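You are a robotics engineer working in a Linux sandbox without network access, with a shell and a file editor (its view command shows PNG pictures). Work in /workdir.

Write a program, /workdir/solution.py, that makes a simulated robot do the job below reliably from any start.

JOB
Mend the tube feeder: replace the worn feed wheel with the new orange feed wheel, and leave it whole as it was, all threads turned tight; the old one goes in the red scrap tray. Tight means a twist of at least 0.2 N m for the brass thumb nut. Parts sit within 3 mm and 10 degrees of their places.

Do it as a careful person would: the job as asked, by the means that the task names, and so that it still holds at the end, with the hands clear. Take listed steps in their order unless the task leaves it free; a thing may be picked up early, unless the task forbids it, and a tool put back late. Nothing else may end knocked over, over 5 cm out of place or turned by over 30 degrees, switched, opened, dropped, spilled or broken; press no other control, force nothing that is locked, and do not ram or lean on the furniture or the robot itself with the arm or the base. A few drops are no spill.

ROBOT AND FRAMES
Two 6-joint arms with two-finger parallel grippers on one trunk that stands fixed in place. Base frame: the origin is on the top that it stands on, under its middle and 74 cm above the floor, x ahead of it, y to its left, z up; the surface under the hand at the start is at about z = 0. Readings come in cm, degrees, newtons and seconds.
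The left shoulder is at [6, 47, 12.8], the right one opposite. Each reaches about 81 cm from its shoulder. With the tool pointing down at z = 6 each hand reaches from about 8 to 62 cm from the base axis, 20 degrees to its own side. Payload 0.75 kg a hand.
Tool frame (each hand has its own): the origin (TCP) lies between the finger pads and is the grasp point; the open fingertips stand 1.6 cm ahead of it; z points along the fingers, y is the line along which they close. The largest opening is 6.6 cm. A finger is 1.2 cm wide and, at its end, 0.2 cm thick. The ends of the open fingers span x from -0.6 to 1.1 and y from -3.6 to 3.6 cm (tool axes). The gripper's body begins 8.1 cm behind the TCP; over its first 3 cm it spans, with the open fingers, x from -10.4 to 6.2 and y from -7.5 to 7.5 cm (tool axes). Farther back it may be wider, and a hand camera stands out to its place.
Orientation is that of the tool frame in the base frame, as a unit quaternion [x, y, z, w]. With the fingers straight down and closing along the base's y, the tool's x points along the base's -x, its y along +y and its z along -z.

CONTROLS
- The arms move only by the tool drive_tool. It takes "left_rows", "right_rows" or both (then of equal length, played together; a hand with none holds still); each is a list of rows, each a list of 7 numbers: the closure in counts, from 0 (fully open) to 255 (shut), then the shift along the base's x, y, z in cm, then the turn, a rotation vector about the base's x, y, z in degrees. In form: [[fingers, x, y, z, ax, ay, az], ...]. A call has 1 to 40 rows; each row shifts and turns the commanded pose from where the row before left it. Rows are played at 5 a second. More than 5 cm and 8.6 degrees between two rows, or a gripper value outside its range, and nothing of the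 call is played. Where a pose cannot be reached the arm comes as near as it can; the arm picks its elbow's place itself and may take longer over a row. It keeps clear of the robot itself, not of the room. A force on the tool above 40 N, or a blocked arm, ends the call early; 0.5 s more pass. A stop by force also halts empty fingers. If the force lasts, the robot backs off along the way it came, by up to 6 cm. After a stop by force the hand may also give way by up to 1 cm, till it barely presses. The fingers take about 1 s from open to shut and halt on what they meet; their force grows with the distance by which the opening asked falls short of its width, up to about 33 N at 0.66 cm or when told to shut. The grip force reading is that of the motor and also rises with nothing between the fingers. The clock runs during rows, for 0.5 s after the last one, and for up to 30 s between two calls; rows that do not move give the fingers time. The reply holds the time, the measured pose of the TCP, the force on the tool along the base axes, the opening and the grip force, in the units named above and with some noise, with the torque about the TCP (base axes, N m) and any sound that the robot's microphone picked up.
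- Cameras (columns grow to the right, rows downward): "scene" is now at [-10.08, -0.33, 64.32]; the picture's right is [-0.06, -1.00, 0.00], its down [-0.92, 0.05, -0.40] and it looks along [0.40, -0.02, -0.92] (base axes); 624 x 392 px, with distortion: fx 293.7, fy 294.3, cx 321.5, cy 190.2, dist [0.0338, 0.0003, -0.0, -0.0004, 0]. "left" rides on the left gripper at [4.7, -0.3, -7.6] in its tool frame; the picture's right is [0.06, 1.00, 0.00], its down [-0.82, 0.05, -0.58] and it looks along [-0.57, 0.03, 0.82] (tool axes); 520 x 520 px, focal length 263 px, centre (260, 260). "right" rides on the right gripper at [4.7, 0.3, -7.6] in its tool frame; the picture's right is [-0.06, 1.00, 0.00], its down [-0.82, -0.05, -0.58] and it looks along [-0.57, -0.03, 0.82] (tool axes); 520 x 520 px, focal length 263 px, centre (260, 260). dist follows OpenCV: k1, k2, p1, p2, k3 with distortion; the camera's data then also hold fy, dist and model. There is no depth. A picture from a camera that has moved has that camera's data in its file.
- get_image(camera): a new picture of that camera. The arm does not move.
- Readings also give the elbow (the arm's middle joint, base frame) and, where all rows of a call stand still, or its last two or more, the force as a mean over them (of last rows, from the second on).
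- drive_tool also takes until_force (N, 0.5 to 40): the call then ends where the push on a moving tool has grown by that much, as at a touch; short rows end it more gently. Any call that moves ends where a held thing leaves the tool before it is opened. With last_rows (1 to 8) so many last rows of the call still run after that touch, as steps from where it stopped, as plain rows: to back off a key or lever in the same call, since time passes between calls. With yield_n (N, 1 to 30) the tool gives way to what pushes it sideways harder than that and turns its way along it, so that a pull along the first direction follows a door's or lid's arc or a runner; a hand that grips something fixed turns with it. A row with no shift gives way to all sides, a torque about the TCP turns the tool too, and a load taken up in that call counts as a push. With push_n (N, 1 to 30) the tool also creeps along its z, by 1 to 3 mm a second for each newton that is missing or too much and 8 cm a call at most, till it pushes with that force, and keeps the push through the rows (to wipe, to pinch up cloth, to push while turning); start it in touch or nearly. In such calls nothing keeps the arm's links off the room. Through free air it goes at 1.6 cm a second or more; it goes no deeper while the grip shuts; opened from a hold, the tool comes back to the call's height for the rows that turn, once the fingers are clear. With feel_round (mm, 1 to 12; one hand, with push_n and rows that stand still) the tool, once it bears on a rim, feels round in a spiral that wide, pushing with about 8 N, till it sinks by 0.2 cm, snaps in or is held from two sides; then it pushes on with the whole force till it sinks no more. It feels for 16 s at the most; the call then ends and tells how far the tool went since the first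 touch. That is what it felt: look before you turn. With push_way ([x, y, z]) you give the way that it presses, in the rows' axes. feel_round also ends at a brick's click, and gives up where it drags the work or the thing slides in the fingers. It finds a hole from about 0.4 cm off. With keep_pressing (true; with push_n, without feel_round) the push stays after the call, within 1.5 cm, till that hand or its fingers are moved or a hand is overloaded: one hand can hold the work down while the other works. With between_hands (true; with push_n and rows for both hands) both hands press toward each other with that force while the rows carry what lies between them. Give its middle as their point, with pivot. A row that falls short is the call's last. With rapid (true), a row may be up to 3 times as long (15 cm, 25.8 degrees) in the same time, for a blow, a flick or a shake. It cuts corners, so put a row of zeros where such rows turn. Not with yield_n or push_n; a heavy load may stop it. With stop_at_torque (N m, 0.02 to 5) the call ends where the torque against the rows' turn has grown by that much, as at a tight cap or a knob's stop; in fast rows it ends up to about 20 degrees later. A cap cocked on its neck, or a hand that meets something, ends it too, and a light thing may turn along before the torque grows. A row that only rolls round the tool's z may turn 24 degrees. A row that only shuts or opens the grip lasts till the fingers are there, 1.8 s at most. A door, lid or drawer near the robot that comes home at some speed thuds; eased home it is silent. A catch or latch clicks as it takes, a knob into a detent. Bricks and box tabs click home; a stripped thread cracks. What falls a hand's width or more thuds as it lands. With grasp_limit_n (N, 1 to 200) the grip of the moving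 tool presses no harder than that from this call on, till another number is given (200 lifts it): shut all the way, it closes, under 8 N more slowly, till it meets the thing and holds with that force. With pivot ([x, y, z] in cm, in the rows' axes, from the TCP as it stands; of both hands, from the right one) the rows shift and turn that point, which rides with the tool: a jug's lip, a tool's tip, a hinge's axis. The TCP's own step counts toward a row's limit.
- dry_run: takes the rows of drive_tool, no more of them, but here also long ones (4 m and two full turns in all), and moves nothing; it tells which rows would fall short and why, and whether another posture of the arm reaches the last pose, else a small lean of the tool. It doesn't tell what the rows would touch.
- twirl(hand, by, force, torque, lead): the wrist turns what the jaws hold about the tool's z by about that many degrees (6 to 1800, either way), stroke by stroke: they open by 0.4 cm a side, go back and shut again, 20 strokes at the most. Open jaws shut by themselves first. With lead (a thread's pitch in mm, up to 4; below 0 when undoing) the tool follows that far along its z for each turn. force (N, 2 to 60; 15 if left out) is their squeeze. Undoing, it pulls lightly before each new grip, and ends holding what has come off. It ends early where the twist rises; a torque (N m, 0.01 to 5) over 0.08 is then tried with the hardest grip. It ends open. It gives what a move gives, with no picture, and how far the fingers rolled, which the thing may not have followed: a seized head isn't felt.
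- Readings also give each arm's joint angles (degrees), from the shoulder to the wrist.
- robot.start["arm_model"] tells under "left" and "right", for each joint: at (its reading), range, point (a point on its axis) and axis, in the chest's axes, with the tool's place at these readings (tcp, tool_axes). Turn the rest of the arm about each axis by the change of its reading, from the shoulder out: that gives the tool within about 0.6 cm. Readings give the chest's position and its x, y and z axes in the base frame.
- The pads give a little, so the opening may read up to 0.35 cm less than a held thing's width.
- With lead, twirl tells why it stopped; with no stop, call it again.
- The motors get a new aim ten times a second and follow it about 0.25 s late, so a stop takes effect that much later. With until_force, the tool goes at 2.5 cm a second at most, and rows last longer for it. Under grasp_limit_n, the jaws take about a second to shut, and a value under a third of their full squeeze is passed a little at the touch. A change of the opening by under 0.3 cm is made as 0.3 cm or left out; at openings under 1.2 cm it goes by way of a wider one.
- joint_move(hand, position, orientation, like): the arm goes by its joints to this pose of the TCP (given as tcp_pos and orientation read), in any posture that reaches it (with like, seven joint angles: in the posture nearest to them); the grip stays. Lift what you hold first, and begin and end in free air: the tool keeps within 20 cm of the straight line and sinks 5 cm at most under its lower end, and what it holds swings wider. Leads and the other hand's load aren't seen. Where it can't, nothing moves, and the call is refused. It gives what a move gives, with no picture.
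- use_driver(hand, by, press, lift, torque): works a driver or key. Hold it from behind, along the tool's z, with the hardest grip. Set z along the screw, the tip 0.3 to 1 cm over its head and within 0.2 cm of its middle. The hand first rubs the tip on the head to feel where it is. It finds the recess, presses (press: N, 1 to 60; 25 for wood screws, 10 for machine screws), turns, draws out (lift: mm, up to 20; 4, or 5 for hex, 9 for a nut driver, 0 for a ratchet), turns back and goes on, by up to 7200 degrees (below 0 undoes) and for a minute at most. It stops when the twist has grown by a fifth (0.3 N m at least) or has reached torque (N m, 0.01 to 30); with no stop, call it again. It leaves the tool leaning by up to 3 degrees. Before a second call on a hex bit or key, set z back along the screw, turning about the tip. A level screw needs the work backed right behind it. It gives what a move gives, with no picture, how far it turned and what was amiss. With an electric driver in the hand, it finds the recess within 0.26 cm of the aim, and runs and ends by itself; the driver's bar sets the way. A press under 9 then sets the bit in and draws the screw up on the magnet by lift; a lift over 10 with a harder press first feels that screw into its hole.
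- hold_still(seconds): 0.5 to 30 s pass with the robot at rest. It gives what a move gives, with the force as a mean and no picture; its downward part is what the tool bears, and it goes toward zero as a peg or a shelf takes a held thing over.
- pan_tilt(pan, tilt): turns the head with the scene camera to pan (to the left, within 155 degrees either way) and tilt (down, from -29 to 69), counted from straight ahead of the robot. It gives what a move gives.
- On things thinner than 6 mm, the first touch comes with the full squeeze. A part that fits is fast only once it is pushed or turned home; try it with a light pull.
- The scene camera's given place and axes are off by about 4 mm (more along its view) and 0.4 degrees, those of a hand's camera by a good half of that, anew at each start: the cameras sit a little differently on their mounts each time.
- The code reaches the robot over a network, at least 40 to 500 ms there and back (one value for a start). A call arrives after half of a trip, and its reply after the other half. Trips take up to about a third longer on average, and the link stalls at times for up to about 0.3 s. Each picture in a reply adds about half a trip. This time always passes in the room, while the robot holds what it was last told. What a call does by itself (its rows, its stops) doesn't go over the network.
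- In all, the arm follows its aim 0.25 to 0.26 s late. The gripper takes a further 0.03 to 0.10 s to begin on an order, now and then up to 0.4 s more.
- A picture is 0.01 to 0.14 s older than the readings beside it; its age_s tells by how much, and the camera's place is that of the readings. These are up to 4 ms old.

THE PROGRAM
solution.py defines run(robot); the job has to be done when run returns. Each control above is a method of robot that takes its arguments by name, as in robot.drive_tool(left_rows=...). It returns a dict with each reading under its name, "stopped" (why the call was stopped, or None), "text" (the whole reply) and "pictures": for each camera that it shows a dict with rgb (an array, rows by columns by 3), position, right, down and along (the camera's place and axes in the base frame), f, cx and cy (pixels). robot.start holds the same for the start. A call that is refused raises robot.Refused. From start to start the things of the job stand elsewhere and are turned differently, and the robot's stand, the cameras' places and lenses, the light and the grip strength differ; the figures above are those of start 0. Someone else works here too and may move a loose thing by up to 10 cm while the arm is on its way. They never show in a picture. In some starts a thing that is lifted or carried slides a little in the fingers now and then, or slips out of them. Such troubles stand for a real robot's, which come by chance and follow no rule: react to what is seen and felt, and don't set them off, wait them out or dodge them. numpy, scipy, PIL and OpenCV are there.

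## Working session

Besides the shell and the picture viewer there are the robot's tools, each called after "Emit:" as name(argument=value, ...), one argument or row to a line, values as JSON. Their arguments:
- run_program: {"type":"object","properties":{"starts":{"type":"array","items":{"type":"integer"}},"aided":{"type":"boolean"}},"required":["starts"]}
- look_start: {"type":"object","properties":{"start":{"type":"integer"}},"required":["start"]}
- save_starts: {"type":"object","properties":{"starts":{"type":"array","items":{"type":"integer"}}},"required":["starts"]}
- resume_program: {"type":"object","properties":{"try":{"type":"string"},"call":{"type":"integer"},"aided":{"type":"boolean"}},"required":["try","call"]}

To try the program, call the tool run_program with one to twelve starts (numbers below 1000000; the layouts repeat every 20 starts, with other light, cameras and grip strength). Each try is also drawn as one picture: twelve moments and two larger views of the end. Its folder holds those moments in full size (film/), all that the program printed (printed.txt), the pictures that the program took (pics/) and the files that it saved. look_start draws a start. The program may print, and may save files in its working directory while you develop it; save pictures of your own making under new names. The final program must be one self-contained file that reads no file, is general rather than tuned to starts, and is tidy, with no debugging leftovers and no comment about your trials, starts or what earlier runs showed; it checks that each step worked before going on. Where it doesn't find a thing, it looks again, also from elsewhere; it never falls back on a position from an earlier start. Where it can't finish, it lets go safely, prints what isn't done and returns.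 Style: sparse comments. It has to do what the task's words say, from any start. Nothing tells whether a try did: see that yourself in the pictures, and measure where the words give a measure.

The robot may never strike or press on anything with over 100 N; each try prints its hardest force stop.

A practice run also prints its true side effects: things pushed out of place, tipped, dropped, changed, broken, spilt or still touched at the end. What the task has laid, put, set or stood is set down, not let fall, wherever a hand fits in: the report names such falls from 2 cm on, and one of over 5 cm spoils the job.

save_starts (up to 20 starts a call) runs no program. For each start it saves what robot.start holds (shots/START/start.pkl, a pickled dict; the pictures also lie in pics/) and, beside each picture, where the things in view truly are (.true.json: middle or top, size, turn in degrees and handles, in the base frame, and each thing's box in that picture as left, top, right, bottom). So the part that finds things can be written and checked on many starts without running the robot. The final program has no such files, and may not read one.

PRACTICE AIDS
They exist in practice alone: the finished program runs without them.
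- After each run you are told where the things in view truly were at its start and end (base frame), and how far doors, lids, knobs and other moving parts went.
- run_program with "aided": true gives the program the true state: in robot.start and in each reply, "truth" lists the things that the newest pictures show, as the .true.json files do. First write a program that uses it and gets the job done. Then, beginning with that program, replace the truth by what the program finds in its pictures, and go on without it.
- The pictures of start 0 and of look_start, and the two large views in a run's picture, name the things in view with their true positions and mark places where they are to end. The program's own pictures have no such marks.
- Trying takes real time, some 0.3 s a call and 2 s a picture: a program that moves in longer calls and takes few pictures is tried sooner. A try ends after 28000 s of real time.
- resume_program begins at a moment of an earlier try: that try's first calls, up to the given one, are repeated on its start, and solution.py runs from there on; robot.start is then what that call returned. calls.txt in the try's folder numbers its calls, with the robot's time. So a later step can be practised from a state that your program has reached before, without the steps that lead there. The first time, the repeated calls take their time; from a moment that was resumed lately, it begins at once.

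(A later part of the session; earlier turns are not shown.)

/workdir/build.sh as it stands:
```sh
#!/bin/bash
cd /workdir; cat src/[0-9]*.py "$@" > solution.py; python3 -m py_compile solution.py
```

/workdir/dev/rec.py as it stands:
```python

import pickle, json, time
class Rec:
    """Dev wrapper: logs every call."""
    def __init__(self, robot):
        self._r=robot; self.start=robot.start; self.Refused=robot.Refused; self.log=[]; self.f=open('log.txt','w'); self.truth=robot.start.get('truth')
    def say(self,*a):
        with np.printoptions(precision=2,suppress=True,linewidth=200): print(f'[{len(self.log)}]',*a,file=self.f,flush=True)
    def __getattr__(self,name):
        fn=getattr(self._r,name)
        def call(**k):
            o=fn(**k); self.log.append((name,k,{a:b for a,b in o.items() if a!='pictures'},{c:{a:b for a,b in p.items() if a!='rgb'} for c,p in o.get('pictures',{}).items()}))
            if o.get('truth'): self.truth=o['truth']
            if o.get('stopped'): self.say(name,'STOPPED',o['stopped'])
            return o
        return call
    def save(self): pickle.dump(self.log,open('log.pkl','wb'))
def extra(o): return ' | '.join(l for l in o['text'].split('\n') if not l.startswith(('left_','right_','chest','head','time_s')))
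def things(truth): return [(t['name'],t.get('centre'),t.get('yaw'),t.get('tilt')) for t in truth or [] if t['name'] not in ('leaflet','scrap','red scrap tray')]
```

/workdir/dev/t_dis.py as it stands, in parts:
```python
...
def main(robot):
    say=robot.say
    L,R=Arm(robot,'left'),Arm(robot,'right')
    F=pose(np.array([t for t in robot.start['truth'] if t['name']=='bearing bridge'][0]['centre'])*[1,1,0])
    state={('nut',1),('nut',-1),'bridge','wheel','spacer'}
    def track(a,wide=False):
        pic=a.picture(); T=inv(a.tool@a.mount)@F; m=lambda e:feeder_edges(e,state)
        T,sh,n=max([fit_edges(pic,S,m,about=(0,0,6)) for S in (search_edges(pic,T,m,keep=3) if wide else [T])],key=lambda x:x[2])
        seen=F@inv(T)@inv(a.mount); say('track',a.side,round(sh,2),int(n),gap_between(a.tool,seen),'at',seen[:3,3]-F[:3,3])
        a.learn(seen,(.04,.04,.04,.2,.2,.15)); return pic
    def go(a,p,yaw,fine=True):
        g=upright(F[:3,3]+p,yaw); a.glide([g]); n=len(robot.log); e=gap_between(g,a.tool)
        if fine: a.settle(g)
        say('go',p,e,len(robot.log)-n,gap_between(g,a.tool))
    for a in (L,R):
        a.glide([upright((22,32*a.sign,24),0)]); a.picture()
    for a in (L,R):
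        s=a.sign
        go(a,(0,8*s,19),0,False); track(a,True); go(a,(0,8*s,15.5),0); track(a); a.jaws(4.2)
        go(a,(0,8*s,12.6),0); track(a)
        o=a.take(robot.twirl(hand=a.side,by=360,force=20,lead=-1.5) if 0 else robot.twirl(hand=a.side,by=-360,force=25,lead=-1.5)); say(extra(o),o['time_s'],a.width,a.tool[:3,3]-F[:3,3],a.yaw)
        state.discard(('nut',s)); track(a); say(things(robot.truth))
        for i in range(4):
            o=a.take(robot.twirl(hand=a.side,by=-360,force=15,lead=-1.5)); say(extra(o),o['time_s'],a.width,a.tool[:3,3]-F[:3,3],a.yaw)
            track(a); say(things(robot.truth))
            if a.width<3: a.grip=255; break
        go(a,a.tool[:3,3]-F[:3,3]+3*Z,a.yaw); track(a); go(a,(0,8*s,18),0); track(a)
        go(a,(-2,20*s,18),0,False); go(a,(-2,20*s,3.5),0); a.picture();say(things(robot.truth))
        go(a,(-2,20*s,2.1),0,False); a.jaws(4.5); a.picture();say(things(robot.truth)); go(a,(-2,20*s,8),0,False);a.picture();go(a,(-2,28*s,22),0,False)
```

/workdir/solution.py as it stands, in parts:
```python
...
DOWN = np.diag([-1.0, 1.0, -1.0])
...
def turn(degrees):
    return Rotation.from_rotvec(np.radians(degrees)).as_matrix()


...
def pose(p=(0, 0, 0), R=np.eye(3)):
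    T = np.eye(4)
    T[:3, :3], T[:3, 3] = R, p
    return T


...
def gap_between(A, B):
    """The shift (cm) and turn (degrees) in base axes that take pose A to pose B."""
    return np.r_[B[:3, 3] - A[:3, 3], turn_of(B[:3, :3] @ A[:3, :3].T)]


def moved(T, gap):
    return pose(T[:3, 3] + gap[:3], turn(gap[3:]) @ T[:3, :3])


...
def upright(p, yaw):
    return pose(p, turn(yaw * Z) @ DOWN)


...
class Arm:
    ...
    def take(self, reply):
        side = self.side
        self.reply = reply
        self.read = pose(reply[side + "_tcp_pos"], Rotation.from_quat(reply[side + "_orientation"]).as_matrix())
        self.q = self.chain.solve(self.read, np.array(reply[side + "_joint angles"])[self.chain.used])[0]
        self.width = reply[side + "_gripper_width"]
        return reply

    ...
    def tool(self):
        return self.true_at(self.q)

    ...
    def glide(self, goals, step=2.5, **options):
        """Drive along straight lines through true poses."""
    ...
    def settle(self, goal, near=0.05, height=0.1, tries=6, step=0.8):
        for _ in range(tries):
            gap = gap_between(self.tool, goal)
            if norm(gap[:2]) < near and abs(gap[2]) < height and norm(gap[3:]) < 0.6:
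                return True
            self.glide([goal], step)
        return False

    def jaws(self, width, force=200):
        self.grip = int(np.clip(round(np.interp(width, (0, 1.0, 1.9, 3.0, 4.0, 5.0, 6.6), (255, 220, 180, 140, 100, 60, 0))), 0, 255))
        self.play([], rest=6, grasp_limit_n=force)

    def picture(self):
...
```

```bash
cd /workdir; cut -c1-600 runs/006_start9/log.txt | head -32
```

```text
[5] go (0, 8, 19) [-0.12  0.28 -0.38  0.34 -0.11 -0.23] 0 [-0.12  0.28 -0.38  0.34 -0.11 -0.23]
[6] track left 0.91 425 [ 0.74  0.14 -0.11  3.13 -2.89 -4.67] at [ 0.62  8.42 18.51]
[11] go (0, 8, 15.5) [-0.07 -0.12  0.01 -0.07 -0.34  0.16] 4 [ 0.03 -0.04  0.01 -0.05 -0.09 -0.07]
[12] track left 0.93 377 [-0.02  0.01  0.   -0.03  0.02  0.02] at [ 0.01  7.98 15.51]
[20] go (0, 8, 12.6) [-0.05  0.08  0.09 -0.23  0.01  0.17] 6 [ 0.03 -0.03 -0.03  0.    0.02  0.05]
[21] track left 0.94 312 [ 0.02  0.02  0.01  0.04  0.   -0.04] at [ 0.05  7.99 12.58]
[22] fingers rolled: -261.0 | strokes: 3 98.1 6.55 [-0.12  7.77 11.29] 108.38358549882904
[23] track left 0.72 120 [ 0.06  0.15 -0.04 -0.21  0.78 -0.2 ] at [-0.07  7.92 11.25]
[23] [('orange feed wheel', [22.0, 29.0, 1.0], -60.0, 0), ('orange feed wheel', [23.0, 2.7, 6.6], -90.0, 0), ('bearing bridge', [23.0, 5.0, 9.8], -90.0, 0), ('brass thumb nut', [23.0, 13.0, 11.4], 169.0, 0), ('brass thumb nut', [23.0, -3.0, 11.3], -90.0, 0), ('worn feed wheel', [23.0, 7.3, 6.6], -90.0, 0)]
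[24] fingers rolled: -21.0 | strokes: 3 167.7 6.59 [-0.06  7.68 11.23] 109.628020937483
[25] track left 0.77 128 [-0.04  0.04 -0.04 -0.35  0.25 -0.15] at [-0.1   7.72 11.2 ]
[25] [('orange feed wheel', [22.0, 29.0, 1.0], -60.0, 0), ('orange feed wheel', [23.0, 2.7, 6.6], -90.0, 0), ('bearing bridge', [23.0, 5.0, 9.8], -90.0, 0), ('brass thumb nut', [23.0, 13.0, 11.4], 169.0, 0), ('brass thumb nut', [23.0, -3.0, 11.3], -90.0, 0), ('worn feed wheel', [23.0, 7.3, 6.6], -90.0, 0)]
[26] fingers rolled: -18.0 | strokes: 2 232.9 6.57 [-0.27  7.39  9.18] 105.47720427166982
[27] track left 0.72 97 [-0.   -0.    0.02  0.05  0.37 -0.1 ] at [-0.28  7.38  9.21]
[27] [('orange feed wheel', [22.0, 29.0, 1.0], -60.0, 0), ('orange feed wheel', [23.0, 2.7, 6.6], -90.0, 0), ('bearing bridge', [23.0, 5.0, 9.8], -90.0, 0), ('brass thumb nut', [23.0, 13.0, 11.4], 169.0, 0), ('brass thumb nut', [23.0, -3.0, 11.3], -90.0, 0), ('worn feed wheel', [23.0, 7.3, 6.6], -90.0, 0)]
[28] fingers rolled: -2.0 | strokes: 3 313.6 6.59 [-0.2   7.44  8.09] 106.53003120985831
[29] track left 0.77 70 [-0.01  0.02  0.01 -0.17  0.12 -0.12] at [-0.2   7.45  8.1 ]
[29] [('orange feed wheel', [22.0, 29.0, 1.0], -60.0, 0), ('orange feed wheel', [23.0, 2.7, 6.6], -90.0, 0), ('bearing bridge', [23.0, 5.0, 9.8], -90.0, 0), ('brass thumb nut', [23.0, 13.0, 11.4], 169.0, 0), ('brass thumb nut', [23.0, -3.0, 11.3], -90.0, 0), ('worn feed wheel', [23.0, 7.3, 6.6], -90.0, 0)]
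[30] twirl STOPPED the grip shut on nothing
[30] fingers rolled: -1.0 | strokes: 2 | stopped: the grip shut on nothing 385.7 1.98 [-0.15  7.18  6.88] 90.19791525928352
[31] track left 0.83 62 [-0.04 -0.01  0.05  0.49 -0.3   0.07] at [-0.19  7.17  6.94]
[31] [('orange feed wheel', [22.0, 29.0, 1.0], -60.0, 0), ('black spacer', [23.0, 7.3, 8.4], -90.0, 0), ('orange feed wheel', [23.0, 2.7, 6.6], -90.0, 0), ('bearing bridge', [23.0, 5.0, 9.8], -90.0, 0), ('brass thumb nut', [23.0, 13.0, 11.4], 169.0, 0), ('brass thumb nut', [23.0, -3.0, 11.3], -90.0, 0), ('worn feed wheel', [23.0, 7.3, 6.6], -90.0, 0)]
[33] drive_tool STOPPED stopped in row 2 (left hand): the force on the tool passed its limit at 40 N (the readings are from after the stop); the commanded pose is now the measured one
[34] drive_tool STOPPED stopped in row 5 (left hand): the force on the tool passed its limit at 42 N (the readings are from after the stop); the commanded pose is now the measured one
[35] drive_tool STOPPED stopped in row 5 (left hand): the force on the tool passed its limit at 41 N (the readings are from after the stop); the commanded pose is now the measured one
[36] drive_tool STOPPED stopped in row 5 (left hand): the force on the tool passed its limit at 42 N (the readings are from after the stop); the commanded pose is now the measured one
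[37] drive_tool STOPPED stopped in row 5 (left hand): the force on the tool passed its limit at 41 N (the readings are from after the stop); the commanded pose is now the measured one
[38] drive_tool STOPPED stopped in row 5 (left hand): the force on the tool passed its limit at 40 N (the readings are from after the stop); the commanded pose is now the measured one
[38] go [-0.18  7.17  9.91] [ 0.07 -0.   -2.85  2.06  1.39 -0.  ] 6 [ 0.1   0.01 -2.87  2.14  0.98 -0.01]
[39] track left 0.83 61 [ 0.02 -0.01  0.02  0.49  0.31  0.11] at [-0.06  7.17  7.06]
[40] drive_tool STOPPED stopped in row 8 (left hand): the force on the tool passed its limit at 40 N (the readings are from after the stop); the commanded pose is now the measured one
[41] drive_tool STOPPED stopped in row 8 (left hand): the held thing left the tool; the commanded pose is now the measured one
```

```bash
cd /workdir; grep -n "rolled" runs/006_start9/log.txt | tail -5| cut -c1-200; grep "brass" runs/006_start9/log.txt | tail -8 | head -3 | cut -c1-400;  cat > dev/show.py <<'EOF'
import sys,glob,cv2,numpy as np
run=sys.argv[1]; sel=sys.argv[2]; cols=int(sys.argv[3]) if len(sys.argv)>3 else 3
crop=eval(sys.argv[4]) if len(sys.argv)>4 else (0,520,0,520,1)
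fs=[f for f in sorted(glob.glob(f'/workdir/runs/{run}/pics/*.png'),key=lambda f:int(f.split('/')[-1].split('_')[0])) if not f.split('/')[-1].startswith('000')]
print(len(fs)); idx=eval(sel); ims=[]
for i in idx:
    im=cv2.imread(fs[i])
    if 'scene' in fs[i]: im=cv2.resize(im[:,116:508],(520,520))
    else: im=im[::-1,::-1]
    im=im[crop[0]:crop[1],crop[2]:crop[3]]; im=cv2.resize((255*(im/255.)**.8).astype(np.uint8),None,fx=crop[4],fy=crop[4],interpolation=cv2.INTER_CUBIC if crop[4]>1 else cv2.INTER_AREA)
    cv2.putText(im,f'{i}:'+fs[i].split('/')[-1][:-4],(4,16),0,.5,(0,255,255)); ims.append(im)
while len(ims)%cols: ims.append(0*ims[0])
cv2.imwrite('/workdir/view/a.png',np.vstack([np.hstack(ims[i:i+cols]) for i in range(0,len(ims),cols)]))
EOF
python3 dev/show.py 006_start9 "[4,5,8]"
```

```text
48:[73] stops so far: 7, the hardest at 42 N | fingers rolled: -360.0 | strokes: 5 498.8 4.22 [ 0.04 -7.92 12.78] 178.99740134829827
51:[75] stops so far: 7, the hardest at 42 N | fingers rolled: -223.0 | strokes: 5 586.7 6.57 [-0.3  -7.7  11.41] 246.88139174378318
55:[77] stops so far: 7, the hardest at 42 N | fingers rolled: -3.0 | strokes: 3 | stopped: the arm has no room for the strokes 645.8 3.51 [-0.21 -7.42 10.34] 247.10840636301242
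59:[79] stops so far: 7, the hardest at 42 N | fingers rolled: -24.0 | strokes: 2 | stopped: the grip shut on nothing 724.7 3.33 [-0.11 -7.28 11.76] 248.27942202405063
63:[81] stops so far: 7, the hardest at 42 N | fingers rolled: 0.0 | strokes: 0 | stopped: the jaws are shut, and hold nothing 726.6 3.27 [-0.21 -7.47 11.79] 248.35285975639823
[58] [('orange feed wheel', [22.0, 30.4, 1.0], -60.0, 0), ('orange feed wheel', [23.0, 2.7, 6.6], -90.0, 0), ('bearing bridge', [23.0, 5.0, 9.8], -90.0, 0), ('brass thumb nut', [23.0, 13.0, 11.4], 170.0, 0), ('brass thumb nut', [23.0, -3.0, 11.3], -90.0, 0), ('worn feed wheel', [23.0, 7.3, 6.6], -90.0, 0)]
[74] [('orange feed wheel', [22.0, 30.5, 1.0], -61.0, 0), ('orange feed wheel', [23.0, 2.7, 6.6], -90.0, 0), ('bearing bridge', [23.0, 5.0, 9.8], -90.0, 0), ('brass thumb nut', [23.0, 13.0, 11.4], 170.0, 0), ('brass thumb nut', [23.0, -3.0, 11.4], -90.0, 0), ('worn feed wheel', [23.0, 7.3, 6.6], -90.0, 0)]
[76] [('orange feed wheel', [22.0, 30.5, 1.0], -61.0, 0), ('orange feed wheel', [23.0, 2.7, 6.6], -90.0, 0), ('bearing bridge', [23.0, 5.0, 9.8], -91.0, 0), ('brass thumb nut', [23.0, 13.0, 11.4], 170.0, 0), ('brass thumb nut', [23.0, -3.0, 11.5], 130.0, 0), ('worn feed wheel', [23.0, 7.3, 6.6], -90.0, 0)]
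28
```

View /workdir/view/a.png

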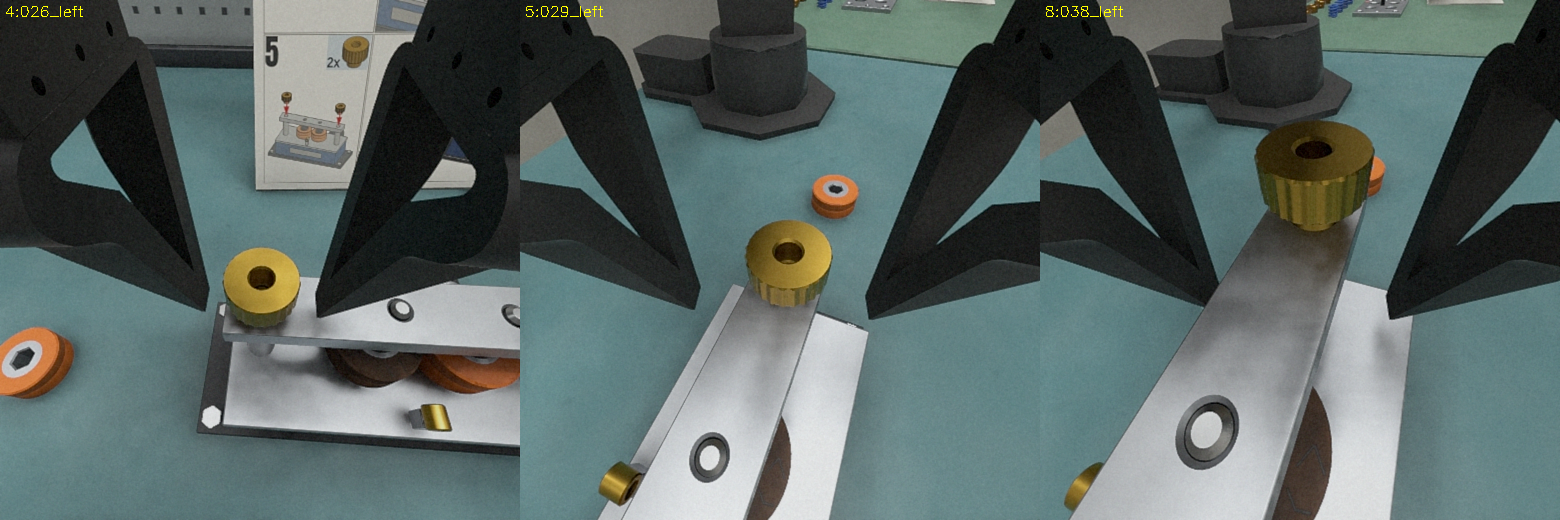

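```bash
cd /workdir; stat -c '%y %n' runs/006_start9/solution.py runs/006_start9/film.png runs/006_start9/pics/000_left.png solution.py; python3 - <<'EOF'
s=open('dev/t_dis.py').read()
i=s.index("        o=a.take(robot.twirl(hand=a.side,by=360")
s=s[:i]+'''        state.discard(('nut',s))
        def roll(by,lift=0,**k):
            n=int(abs(by)/23)+1; ax=-a.read[:3,2]
            o=a.take(robot.drive_tool(**{a.side+'_rows':[[a.grip,0,0,lift/n,*(ax*by/n)]]*n+[[a.grip,0,0,0,0,0,0]]},**k)); return o
        roll(-90); z=12.55
        for i in range(24):
            a.settle(upright(F[:3,3]+(0,8*s,z),a.yaw),.1,.1); p0=a.tool[:3,3]-F[:3,3]
            a.jaws(0); p1=a.tool[:3,3]-F[:3,3]; w=a.width; y0=a.yaw
            o=roll(180); p2=a.tool[:3,3]-F[:3,3]
            a.glide([moved(a.tool,np.r_[0,0,1.,0,0,0])],.4); p3=a.tool[:3,3]-F[:3,3]
            say(i,len(robot.log),o['time_s'],p0,p1,p2,p3,w,a.width,round(a.yaw-y0,1),a.reply[a.side+'_force'],extra(o))
            if i%4==3: track(a); say([t for t in things(robot.truth) if 'nut' in t[0]])
            if p3[2]-p2[2]>.5: break
            a.take(robot.drive_tool(**{a.side+'_rows':[[a.grip,0,0,-.5,0,0,0]]*2})); a.slack*=0
            z+=.075; a.jaws(3.9); roll(-180)
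        track(a); say([t for t in things(robot.truth) if 'nut' in t[0]])
        go(a,a.tool[:3,3]-F[:3,3]+2*Z,a.yaw); track(a); go(a,(0,8*s,18),0); track(a)
        go(a,(-5,17*s,18),0,False); go(a,(-5,17*s,3.5),0); a.picture();say(things(robot.truth))
        go(a,(-5,17*s,2.1),0,False); a.jaws(4.5); a.picture();say(things(robot.truth)); go(a,(-5,17*s,8),0,False);a.picture();go(a,(-5,22*s,22),0,False)
    a=L; go(a,(0,0,18),-90); track(a); a.jaws(4.5); go(a,(0,0,13),-90); track(a); go(a,(0,0,10.9),-90); a.jaws(0); state.discard('bridge'); track(a)
    for z in (11.5,12.5,13.5,15,17): go(a,(0,0,z),-90); track(a); say(a.width,[t for t in things(robot.truth) if 'bridge' in t[0]])
    go(a,(-11,6,17),-90); track(a); go(a,(-11,6,3),-90); a.picture(); go(a,(-11,6,1.6),-90,False); a.jaws(4.5); a.picture(); go(a,(-11,6,8),-90,False); a.picture(); go(a,(-11,6,18),-90,False)
    go(a,(0,2.3,16),-90); track(a); go(a,(0,2.3,13),-90); track(a);  go(a,(0,2.3,10),-90); track(a); go(a,(0,2.3,9.5),-90); a.jaws(0); state.discard('spacer'); track(a); say(a.width)
    for z in (11,12.5,16): go(a,(0,2.3,z),-90); track(a); say(a.width,[t for t in things(robot.truth) if 'spacer' in t[0]])
    go(a,(4,17,16),-90,False); go(a,(4,17,3),-90); a.picture(); go(a,(4,17,1.8),-90,False); a.jaws(4.); a.picture(); go(a,(4,17,6),-90,False); a.picture(); go(a,(4,17,17),-90,False)
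    a.jaws(5.6); go(a,(0,2.3,16),-90); track(a); go(a,(0,2.3,11),-90); track(a);  go(a,(0,2.3,7.8),-90); track(a); a.jaws(0); state.discard('wheel'); track(a); say(a.width)
    for z in (9,10.5,12,13.5,16): go(a,(0,2.3,z),-90); track(a); say(a.width,[t for t in things(robot.truth) if 'worn' in t[0]])
    go(a,(10,12,16),-90,False); go(a,(10,12,3),-90); a.picture(); go(a,(10,12,1.9),-90,False); a.jaws(6.6); a.picture(); go(a,(10,12,8),-90,False); a.picture(); go(a,(10,12,18),-90,False)
    for p,yaw in (((0,2.3,15),-90),((0,2.3,15),0),((0,8,15),0),((3,2.3,14),0),((-5,4,14),0),((0,10,14),-90),((0,4,14),-140)): go(a,p,yaw,False); track(a)
    a.glide([pose(F[:3,3]+(-6,4,16),turn(-30*Y)@DOWN)]); track(a); a.glide([pose(F[:3,3]+(-5,4,10),turn(-35*Y)@DOWN)]); track(a); a.glide([upright(F[:3,3]+(-5,6,20),0)])
    pickle.dump((L.mount,R.mount,L.error,R.error),open('arms.pkl','wb'))
'''
s=s.replace("say('go',p,e,len(robot.log)-n,gap_between(g,a.tool))","say('go',p,e[:3],len(robot.log)-n,gap_between(g,a.tool)[:3])")
open('dev/t_dis.py','w').write(s)
EOF
./build.sh dev/rec.py dev/t_dis.py
```

```text
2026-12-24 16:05:58.793656268 +0000 runs/006_start9/solution.py
1970-01-01 00:00:00.000000000 +0000 runs/006_start9/film.png
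1970-01-01 00:00:00.000000000 +0000 runs/006_start9/pics/000_left.png
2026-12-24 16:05:41.905162483 +0000 solution.py
```

Emit:
run_program(
  starts=[9],
  aided=true,
)

```text
start 9: the program ran to its end; ended at 878 s after 540 calls; force stops 0; side effects: none; picture: runs/007_start9/film.png
truly, at the start (base frame, cm): orange feed wheel middle [22.0, 29.0, 1.0], turned -60.0 degrees; orange feed wheel middle [23.0, 2.7, 6.6], turned -90.0 degrees; bearing bridge middle [23.0, 5.0, 9.8], turned -90.0 degrees; brass thumb nut middle [23.0, 13.0, 11.3], turned -90.0 degrees; brass thumb nut middle [23.0, -3.0, 11.3], turned -90.0 degrees; worn feed wheel middle [23.0, 7.3, 6.6], turned -90.0 degrees; scrap top [25.0, -22.0, 0.4], turned -90.0 degrees; red scrap tray middle [25.0, -22.0, 1.5], turned -90.0 degrees; leaflet middle [52.8, -5.6, 13.3], turned -86.0 degrees
truly, at the end (base frame, cm): orange feed wheel middle [22.0, 29.0, 1.0], turned -60.0 degrees; black spacer middle [26.9, 22.1, 0.8], turned -90.0 degrees; orange feed wheel middle [23.0, 2.7, 6.6], turned -90.0 degrees; black spacer middle [23.0, 2.7, 8.4], turned -90.0 degrees; bearing bridge middle [11.9, 11.0, 0.5], turned -90.0 degrees; brass thumb nut middle [18.0, 22.0, 1.0], turned -15.0 degrees; brass thumb nut middle [17.9, -12.1, 1.0], turned -37.0 degrees; worn feed wheel middle [32.9, 16.9, 1.0], turned -90.0 degrees; scrap top [25.0, -22.0, 0.4], turned -90.0 degrees; red scrap tray middle [25.0, -22.0, 1.5], turned -90.0 degrees; leaflet middle [52.8, -5.6, 13.3], turned -86.0 degrees
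```

```bash
cd /workdir; cut -c1-250 runs/007_start9/log.txt | sed -n 7,50p
```

```text
[19] 0 19 30.6 [-0.06  8.03 12.5 ] [ 0.04  8.03 12.47] [ 0.04  7.99 12.5 ] [ 0.08  8.   12.58] 2.7 2.7 180.0 [2.4, -4.2, -22.1] left joints allow a turn about the tool's z of: [330.0, -10.0]
[27] 1 27 46.8 [-0.01  8.   12.63] [ 0.07  8.02 12.65] [ 0.08  7.93 12.74] [ 0.07  8.   12.84] 2.7 2.7 180.0 [0.5, -1.5, -22.1] left joints allow a turn about the tool's z of: [330.0, -10.0]
[38] 2 38 67.1 [-0.02  8.04 12.65] [ 0.06  7.96 12.65] [ 0.08  7.98 12.71] [ 0.07  8.01 12.79] 2.7 2.7 179.9 [0.5, -0.7, -20.6] left joints allow a turn about the tool's z of: [330.0, -10.0]
[47] 3 47 84.7 [-0.01  8.   12.77] [ 0.06  8.01 12.74] [ 0.07  7.99 12.79] [ 0.07  8.04 12.92] 2.7 2.7 180.2 [1.8, -3.8, -21.6] left joints allow a turn about the tool's z of: [330.0, -10.0]
[48] track left 0.8 107 [-0.12  0.08  0.02 -0.1  -0.07  0.07] at [-0.04  8.12 12.94]
[48] [('brass thumb nut', [23.0, 13.0, 11.5], -91.0, 0), ('brass thumb nut', [23.0, -3.0, 11.3], -90.0, 0)]
[56] 4 56 101.6 [-0.09  7.96 12.82] [-0.03  7.99 12.84] [-0.03  8.1  12.91] [-0.02  8.13 13.  ] 2.7 2.7 180.0 [-0.7, 0.5, -16.0] left joints allow a turn about the tool's z of: [330.0, -10.0]
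[67] 5 67 121.3 [-0.01  7.98 12.86] [-0.01  7.96 12.87] [-0.01  8.13 12.91] [-0.01  8.12 12.94] 2.7 2.7 180.0 [-2.4, 4.5, -23.1] left joints allow a turn about the tool's z of: [330.0, -10.0]
[76] 6 76 138.5 [-0.09  8.04 12.96] [-0.03  8.07 12.99] [ 0.01  7.99 13.09] [ 0.    8.05 13.16] 2.7 2.7 180.1 [0.3, -1.4, -19.2] left joints allow a turn about the tool's z of: [330.0, -10.0]
[85] 7 85 155.7 [-0.02  8.09 13.17] [-0.04  8.18 13.17] [-0.    7.95 13.21] [-0.01  8.   13.38] 2.68 2.7 179.7 [2.2, -6.2, -24.3] left joints allow a turn about the tool's z of: [330.0, -10.0]
[86] track left 0.79 119 [-0.02 -0.03  0.    0.07 -0.14  0.03] at [-0.03  7.97 13.38]
[86] [('brass thumb nut', [23.0, 13.0, 11.8], -94.0, 0), ('brass thumb nut', [23.0, -3.0, 11.3], -90.0, 0)]
[94] 8 94 172.8 [ 0.04  8.02 13.12] [-0.03  8.   13.12] [-0.03  8.05 13.22] [-0.02  8.09 13.31] 2.68 2.7 179.9 [0.0, 1.0, -17.1] left joints allow a turn about the tool's z of: [330.0, -10.0]
[104] 9 104 191.1 [-0.09  8.   13.24] [-0.03  8.02 13.23] [-0.02  8.04 13.28] [-0.01  8.03 13.34] 2.68 2.68 179.7 [-0.1, -1.1, -22.2] left joints allow a turn about the tool's z of: [330.0, -10.0]
[113] 10 113 208.5 [-0.03  8.08 13.31] [-0.04  8.07 13.3 ] [-0.02  8.06 13.34] [-0.    8.04 13.37] 2.68 2.66 179.5 [0.0, -2.0, -22.2] left joints allow a turn about the tool's z of: [340.0, -10.0]
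[124] 11 124 228.8 [-0.    8.07 13.34] [-0.03  7.99 13.45] [-0.03  8.03 13.58] [-0.02  8.02 13.61] 2.68 2.68 180.0 [-0.8, 2.1, -18.5] left joints allow a turn about the tool's z of: [340.0, -10.0]
[125] track left 0.78 120 [ 0.02  0.01  0.02 -0.06 -0.04 -0.13] at [-0.    8.03 13.63]
[125] [('brass thumb nut', [23.0, 13.0, 12.0], -96.0, 0), ('brass thumb nut', [23.0, -3.0, 11.3], -90.0, 0)]
[133] 12 133 245.8 [-0.03  7.96 13.43] [-0.01  8.01 13.44] [-0.26  8.44 13.59] [-0.15  8.25 14.58] 2.68 2.68 180.0 [-1.4, 1.8, -3.5] left joints allow a turn about the tool's z of: [340.0, -10.0]
[134] track left 0.81 134 [-0.04 -0.01  0.02  0.08 -0.08  0.04] at [-0.19  8.24 14.59]
[134] [('brass thumb nut', [22.9, 13.2, 13.2], 85.0, 2), ('brass thumb nut', [23.0, -3.0, 11.3], -90.0, 0)]
[141] go [-0.17  8.25 16.58] [ 0.1  -0.36 -0.07] 6 [0.03 0.02 0.08]
[142] track left 0.82 158 [-0.02  0.09 -0.03 -0.39 -0.12 -0.06] at [-0.17  8.36 16.63]
[148] go (0, 8, 18) [-0.09  0.04 -0.03] 5 [-0.01  0.01 -0.01]
[149] track left 0.85 377 [ 0.11 -0.11 -0.03  0.11  0.11  0.01] at [ 0.1   7.9  17.96]
[150] go (-5, 17, 18) [0.05 0.   0.46] 0 [0.05 0.   0.46]
[157] go (-5, 17, 3.5) [-0.29  0.35  0.27] 6 [-0.04  0.03 -0.03]
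[158] [('orange feed wheel', [22.0, 29.0, 1.0], -60.0, 0), ('orange feed wheel', [23.0, 2.7, 6.6], -90.0, 0), ('bearing bridge', [23.0, 5.0, 9.8], -90.0, 0), ('brass thumb nut', [18.0, 22.1, 2.1], -15.0, 0), ('brass thumb nut', [23.0, -3.0, 11.3], -9
[159] go (-5, 17, 2.1) [ 0.02 -0.05  0.31] 0 [ 0.02 -0.05  0.31]
[161] [('orange feed wheel', [22.0, 29.0, 1.0], -60.0, 0), ('orange feed wheel', [23.0, 2.7, 6.6], -90.0, 0), ('bearing bridge', [23.0, 5.0, 9.8], -90.0, 0), ('brass thumb nut', [18.0, 22.0, 1.0], -15.0, 0), ('brass thumb nut', [23.0, -3.0, 11.3], -9
[162] go (-5, 17, 8) [-0.03  0.1  -0.27] 0 [-0.03  0.1  -0.27]
[164] go (-5, 22, 22) [ 0.12 -0.23 -0.05] 0 [ 0.12 -0.23 -0.05]
[165] go (0, -8, 19) [ 0.16 -0.28 -0.52] 0 [ 0.16 -0.28 -0.52]
[166] track right 0.92 425 [-0.08 -0.31 -0.01  0.42  2.74  0.59] at [ 0.08 -8.59 18.47]
[170] go (0, -8, 15.5) [-0.05 -0.05  0.07] 3 [-0.04  0.   -0.03]
[171] track right 0.94 358 [ 0.01 -0.02 -0.   -0.01  0.1   0.01] at [-0.03 -8.02 15.47]
[175] go (0, -8, 12.6) [-0.05 -0.12  0.25] 2 [-0.01  0.03  0.02]
[176] track right 0.95 299 [ 0.05  0.01 -0.01 -0.05  0.1  -0.1 ] at [ 0.05 -7.96 12.61]
[184] 0 184 322.6 [ 0.07 -7.98 12.58] [ 0.05 -8.   12.68] [ 0.11 -7.91 12.8 ] [ 0.11 -7.91 12.81] 2.7 2.72 179.7 [-1.5, -3.9, -16.6] right joints allow a turn about the tool's z of: [190.0, -150.0]
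[194] 1 194 341.5 [ 0.07 -7.95 12.56] [ 0.07 -7.96 12.57] [ 0.1  -7.99 12.69] [ 0.12 -8.04 12.77] 2.7 2.7 179.9 [-0.8, -3.7, -22.6] right joints allow a turn about the tool's z of: [190.0, -150.0]
[201] 2 201 356.5 [ 0.07 -7.99 12.6 ] [ 0.08 -8.07 12.63] [ 0.1  -7.9  12.73] [ 0.11 -7.88 12.74] 2.7 2.7 179.8 [-1.4, -2.4, -15.0] right joints allow a turn about the tool's z of: [190.0, -150.0]
[212] 3 212 376.5 [ 0.04 -8.04 12.76] [ 0.08 -8.11 12.58] [ 0.06 -7.85 12.68] [ 0.07 -7.88 12.76] 2.7 2.7 180.0 [1.0, 0.8, -21.0] right joints allow a turn about the tool's z of: [190.0, -150.0]
[213] track right 0.87 316 [-0.07  0.05 -0.02 -0.11  0.13 -0.1 ] at [-0.   -7.83 12.74]
[213] [('brass thumb nut', [18.0, 22.0, 1.0], -15.0, 0), ('brass thumb nut', [23.0, -3.0, 11.5], -98.0, 0)]
```

```bash
cd /workdir; grep -E "^\[[0-9]+\] 1[0-9] " runs/007_start9/log.txt | tail -4 | cut -c1-170; awk '/go \(0, 0, 18\)/{f=1} f' runs/007_start9/log.txt | grep -v " go " | cut -c1-120 | sed -n 1,45p; python3 dev/show.py 007_start9 "[8,9,10,13,31,34,36,39,45,47,54,57]" 4 "(120,520,60,460,1.2)"
```

```text
[133] 12 133 245.8 [-0.03  7.96 13.43] [-0.01  8.01 13.44] [-0.26  8.44 13.59] [-0.15  8.25 14.58] 2.68 2.68 180.0 [-1.4, 1.8, -3.5] left joints allow a turn about the to
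[283] 10 283 508.7 [ 0.07 -8.07 13.31] [ 0.02 -8.09 13.32] [ 0.01 -7.74 13.39] [ 0.02 -7.75 13.44] 2.7 2.7 180.3 [-0.8, -2.0, -22.2] right joints allow a turn about the t
[294] 11 294 528.9 [-0.06 -7.92 13.37] [-0.02 -7.95 13.33] [ 0.02 -7.94 13.41] [ 0.02 -7.94 13.42] 2.7 2.7 179.8 [-0.7, -3.7, -22.0] right joints allow a turn about the t
[305] 12 305 548.7 [-0.05 -8.04 13.46] [-0.01 -8.01 13.46] [-0.01 -7.79 13.53] [-0.03 -7.9  14.27] 2.7 2.7 179.6 [0.0, 1.1, -3.4] right joints allow a turn about the tool
[335] track left 0.86 260 [-0.1  -0.1  -0.03  0.18  0.05 -0.01] at [-0.11 -0.14 18.03]
[344] track left 0.86 229 [-0.   -0.05  0.01  0.08 -0.12  0.04] at [-0.09  0.12 13.11]
[349] track left 0.56 82 [ 0.    0.08  0.02 -0.02 -0.1   0.  ] at [ 0.02 -0.02 10.97]
[352] track left 0.55 82 [ 0.01 -0.03 -0.02 -0.1   0.06 -0.07] at [ 0.01 -0.05 11.49]
[352] 2.74 [('bearing bridge', [23.0, 5.0, 10.3], -90.0, 0)]
[360] track left 0.56 88 [ 0.03 -0.01  0.01  0.03  0.21 -0.15] at [ 0.04  0.05 12.45]
[360] 2.74 [('bearing bridge', [23.0, 5.1, 11.3], -90.0, 0)]
[367] track left 0.56 90 [ 0.01 -0.02 -0.02  0.19  0.19  0.08] at [ 0.03 -0.05 13.48]
[367] 2.74 [('bearing bridge', [23.0, 5.0, 12.3], -90.0, 0)]
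[375] track left 0.56 97 [-0.01 -0.03 -0.01  0.04  0.04  0.03] at [-0.11  0.04 14.91]
[375] 2.74 [('bearing bridge', [22.9, 5.1, 13.7], -90.0, 0)]
[382] track left 0.52 103 [ 0.02 -0.01 -0.01 -0.04  0.18 -0.03] at [-0.01 -0.04 16.99]
[382] 2.74 [('bearing bridge', [23.0, 5.0, 15.8], -90.0, 0)]
[388] track left 0.9 209 [ 0.08  0.15  0.14 -0.17  0.6  -0.01] at [-10.95   6.11  17.13]
[405] track left 0.93 283 [-0.07 -0.02 -0.06 -0.12 -0.2   0.04] at [-0.06  2.27 15.96]
[411] track left 0.9 229 [ 0.02 -0.04 -0.    0.01  0.   -0.05] at [ 0.02  2.3  13.07]
[418] track left 0.89 183 [-0.03  0.03 -0.04  0.02  0.04  0.07] at [-0.04  2.29  9.94]
[424] track left 0.88 121 [ 0.01  0.01 -0.01  0.04 -0.12  0.05] at [0.01 2.13 9.56]
[424] 1.88
[432] track left 0.87 123 [-0.01 -0.02  0.    0.07  0.05 -0.02] at [-0.01  2.21 11.08]
[432] 1.88 [('black spacer', [23.0, 7.3, 10.0], -90.0, 1), ('black spacer', [23.0, 2.7, 8.4], -90.0, 0)]
[436] track left 0.73 121 [ 0.05  0.01  0.   -0.01  0.18  0.05] at [ 0.05  2.32 12.52]
[436] 1.88 [('black spacer', [23.0, 7.4, 11.4], -90.0, 1), ('black spacer', [23.0, 2.7, 8.4], -90.0, 0)]
[441] track left 0.89 202 [-0.04  0.03 -0.01 -0.16 -0.1   0.04] at [-0.05  2.36 16.02]
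[441] 1.88 [('black spacer', [22.9, 7.5, 14.9], -90.0, 1)]
[465] track left 0.92 283 [-0.01 -0.02  0.02  0.04 -0.09  0.02] at [ 0.07  2.25 16.1 ]
[469] track left 0.89 208 [ 0.02 -0.04  0.01  0.01 -0.06 -0.05] at [-0.01  2.23 10.97]
[476] track left 0.82 172 [ 0.    0.03 -0.01  0.02  0.09 -0.02] at [0.02 2.33 7.82]
[478] track left 0.86 160 [ 0.01  0.   -0.   -0.06  0.18 -0.04] at [-0.01  2.33  7.85]
[478] 4.26
[481] track left 0.79 154 [-0.02  0.   -0.   -0.02 -0.2  -0.04] at [-0.01  2.33  9.05]
[481] 4.26 [('worn feed wheel', [23.0, 7.3, 7.8], -90.0, 0)]
[485] track left 0.83 168 [-0.01 -0.03  0.   -0.04 -0.21  0.01] at [-0.05  2.27 10.59]
[485] 4.26 [('worn feed wheel', [23.0, 7.2, 9.4], -90.0, 0)]
[493] track left 0.81 175 [-0.03  0.01  0.   -0.05 -0.08  0.08] at [ 0.11  2.22 12.03]
[493] 4.26 [('worn feed wheel', [23.1, 7.2, 10.8], -90.0, 0)]
[500] track left 0.76 192 [ 0.    0.01 -0.02 -0.04 -0.07 -0.1 ] at [ 0.05  2.3  13.43]
[500] 4.26 [('worn feed wheel', [23.1, 7.2, 12.2], -90.0, 0)]
[506] track left 0.68 198 [-0.02  0.02 -0.02 -0.11 -0.08 -0.04] at [-0.04  2.3  15.97]
[506] 4.26 [('worn feed wheel', [23.0, 7.2, 14.8], -90.0, 0)]
[523] track left 0.92 277 [ 0.03 -0.04  0.03  0.04  0.09  0.11] at [-0.03  2.12 15.32]
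[525] track left 0.91 347 [ 0.08  0.   -0.02  0.16  0.02  0.04] at [ 0.21  2.42 15.34]
[527] track left 0.95 338 [-0.02  0.02 -0.01  0.23  0.01 -0.05] at [-0.14  7.61 15.05]
[529] track left 0.9 273 [ 0.07 -0.02  0.04  0.13  0.11  0.05] at [ 2.96  2.35 13.64]
[531] track left 0.92 316 [-0.06  0.06  0.01  0.15  0.5  -0.02] at [-4.9   3.97 14.2 ]
69
```

View /workdir/view/a.png

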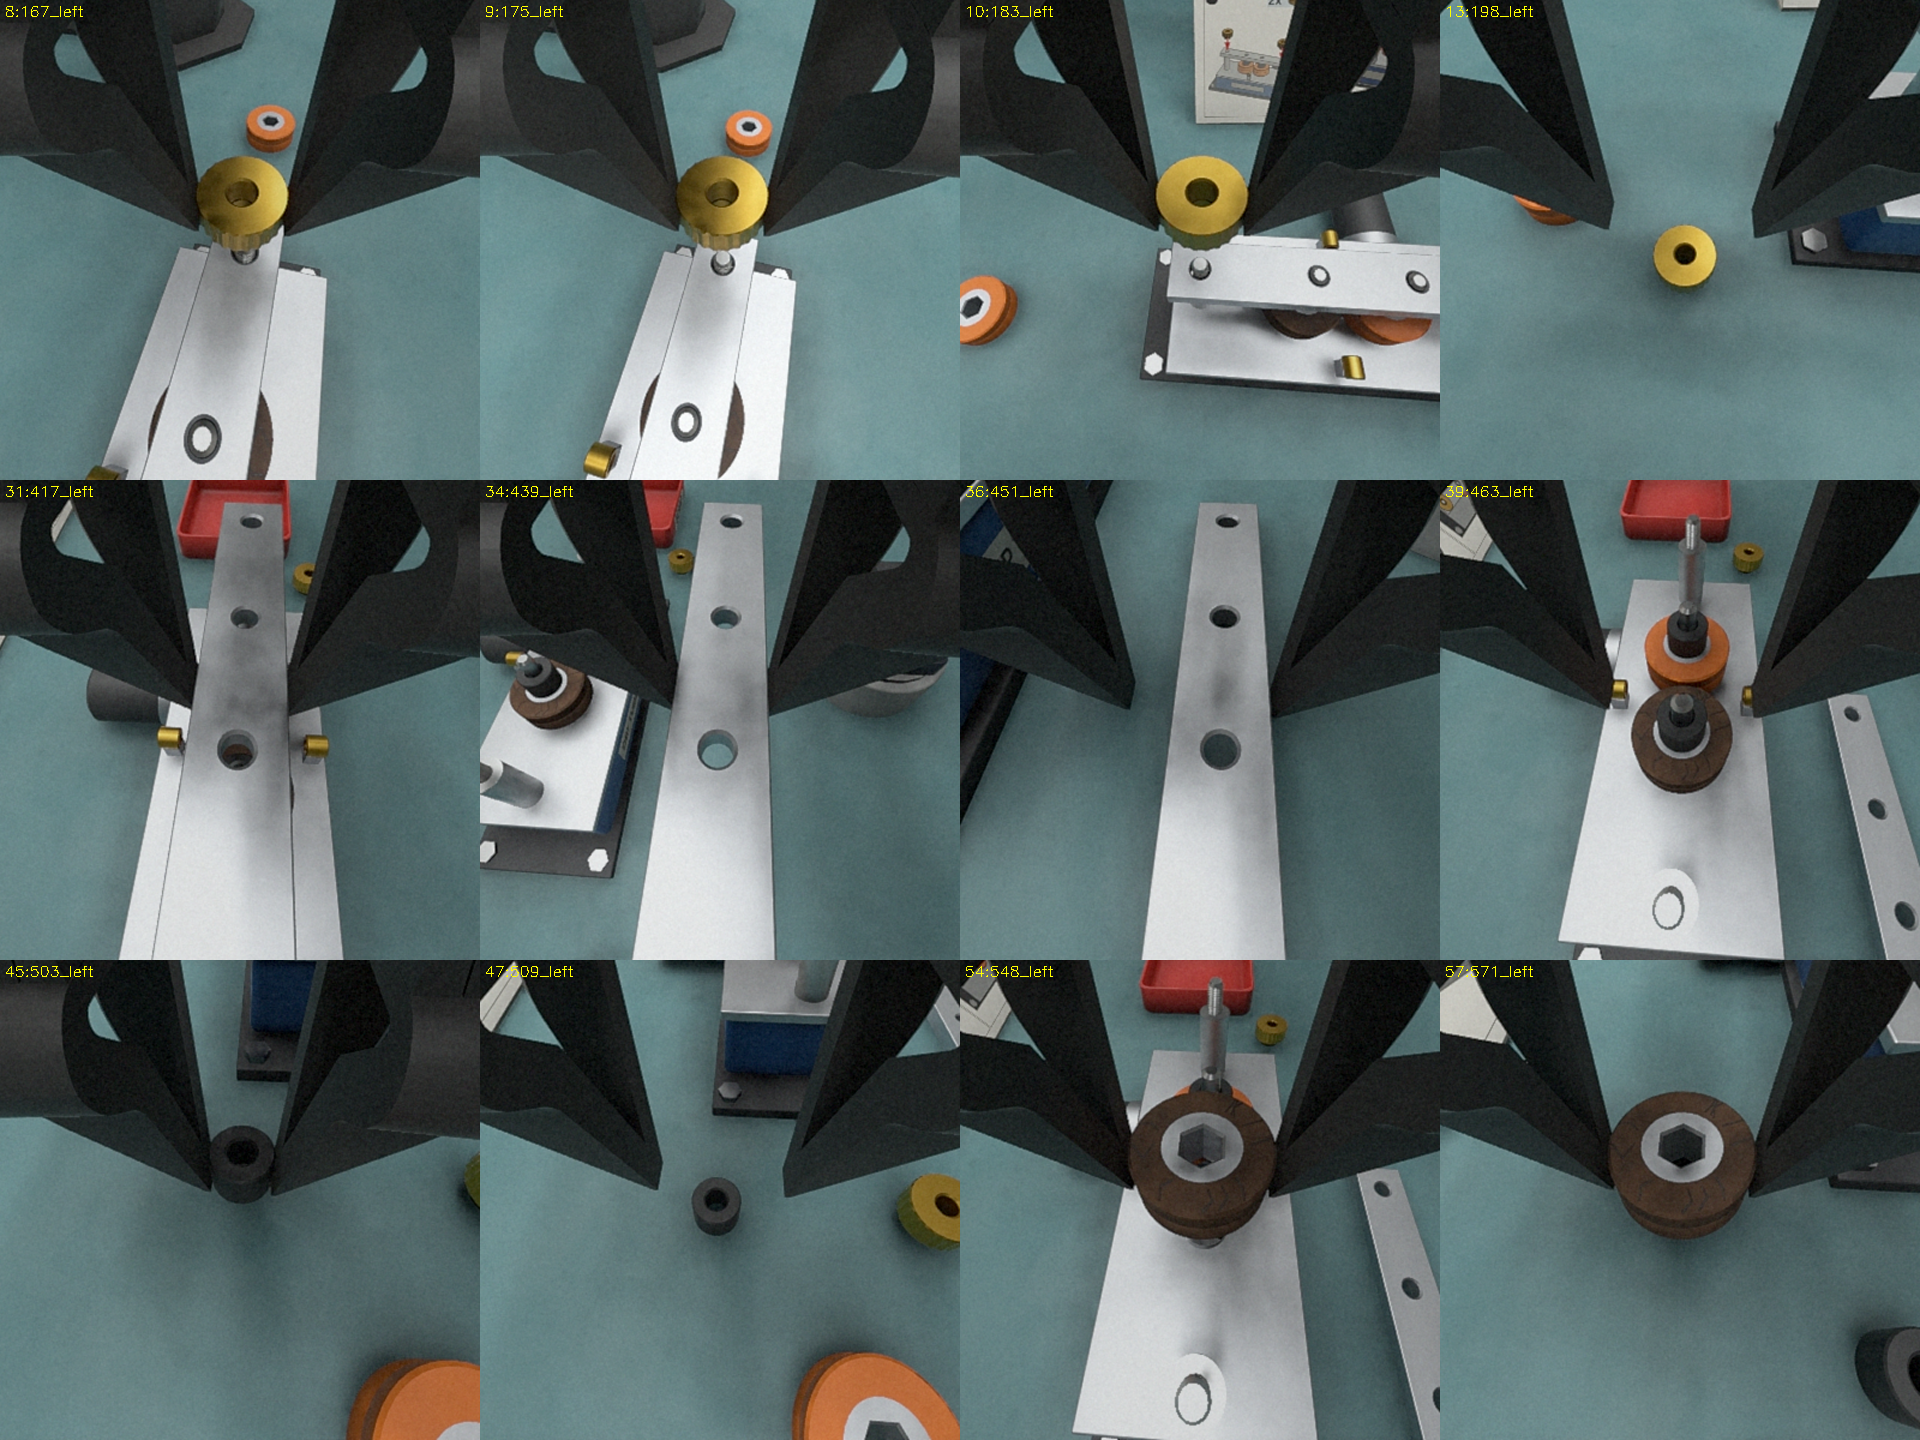

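```bash
cd /workdir; python3 dev/show.py 007_start9 "[61,67,68]" 3 "(170,450,130,410,2.3)"
```

```text
69
```

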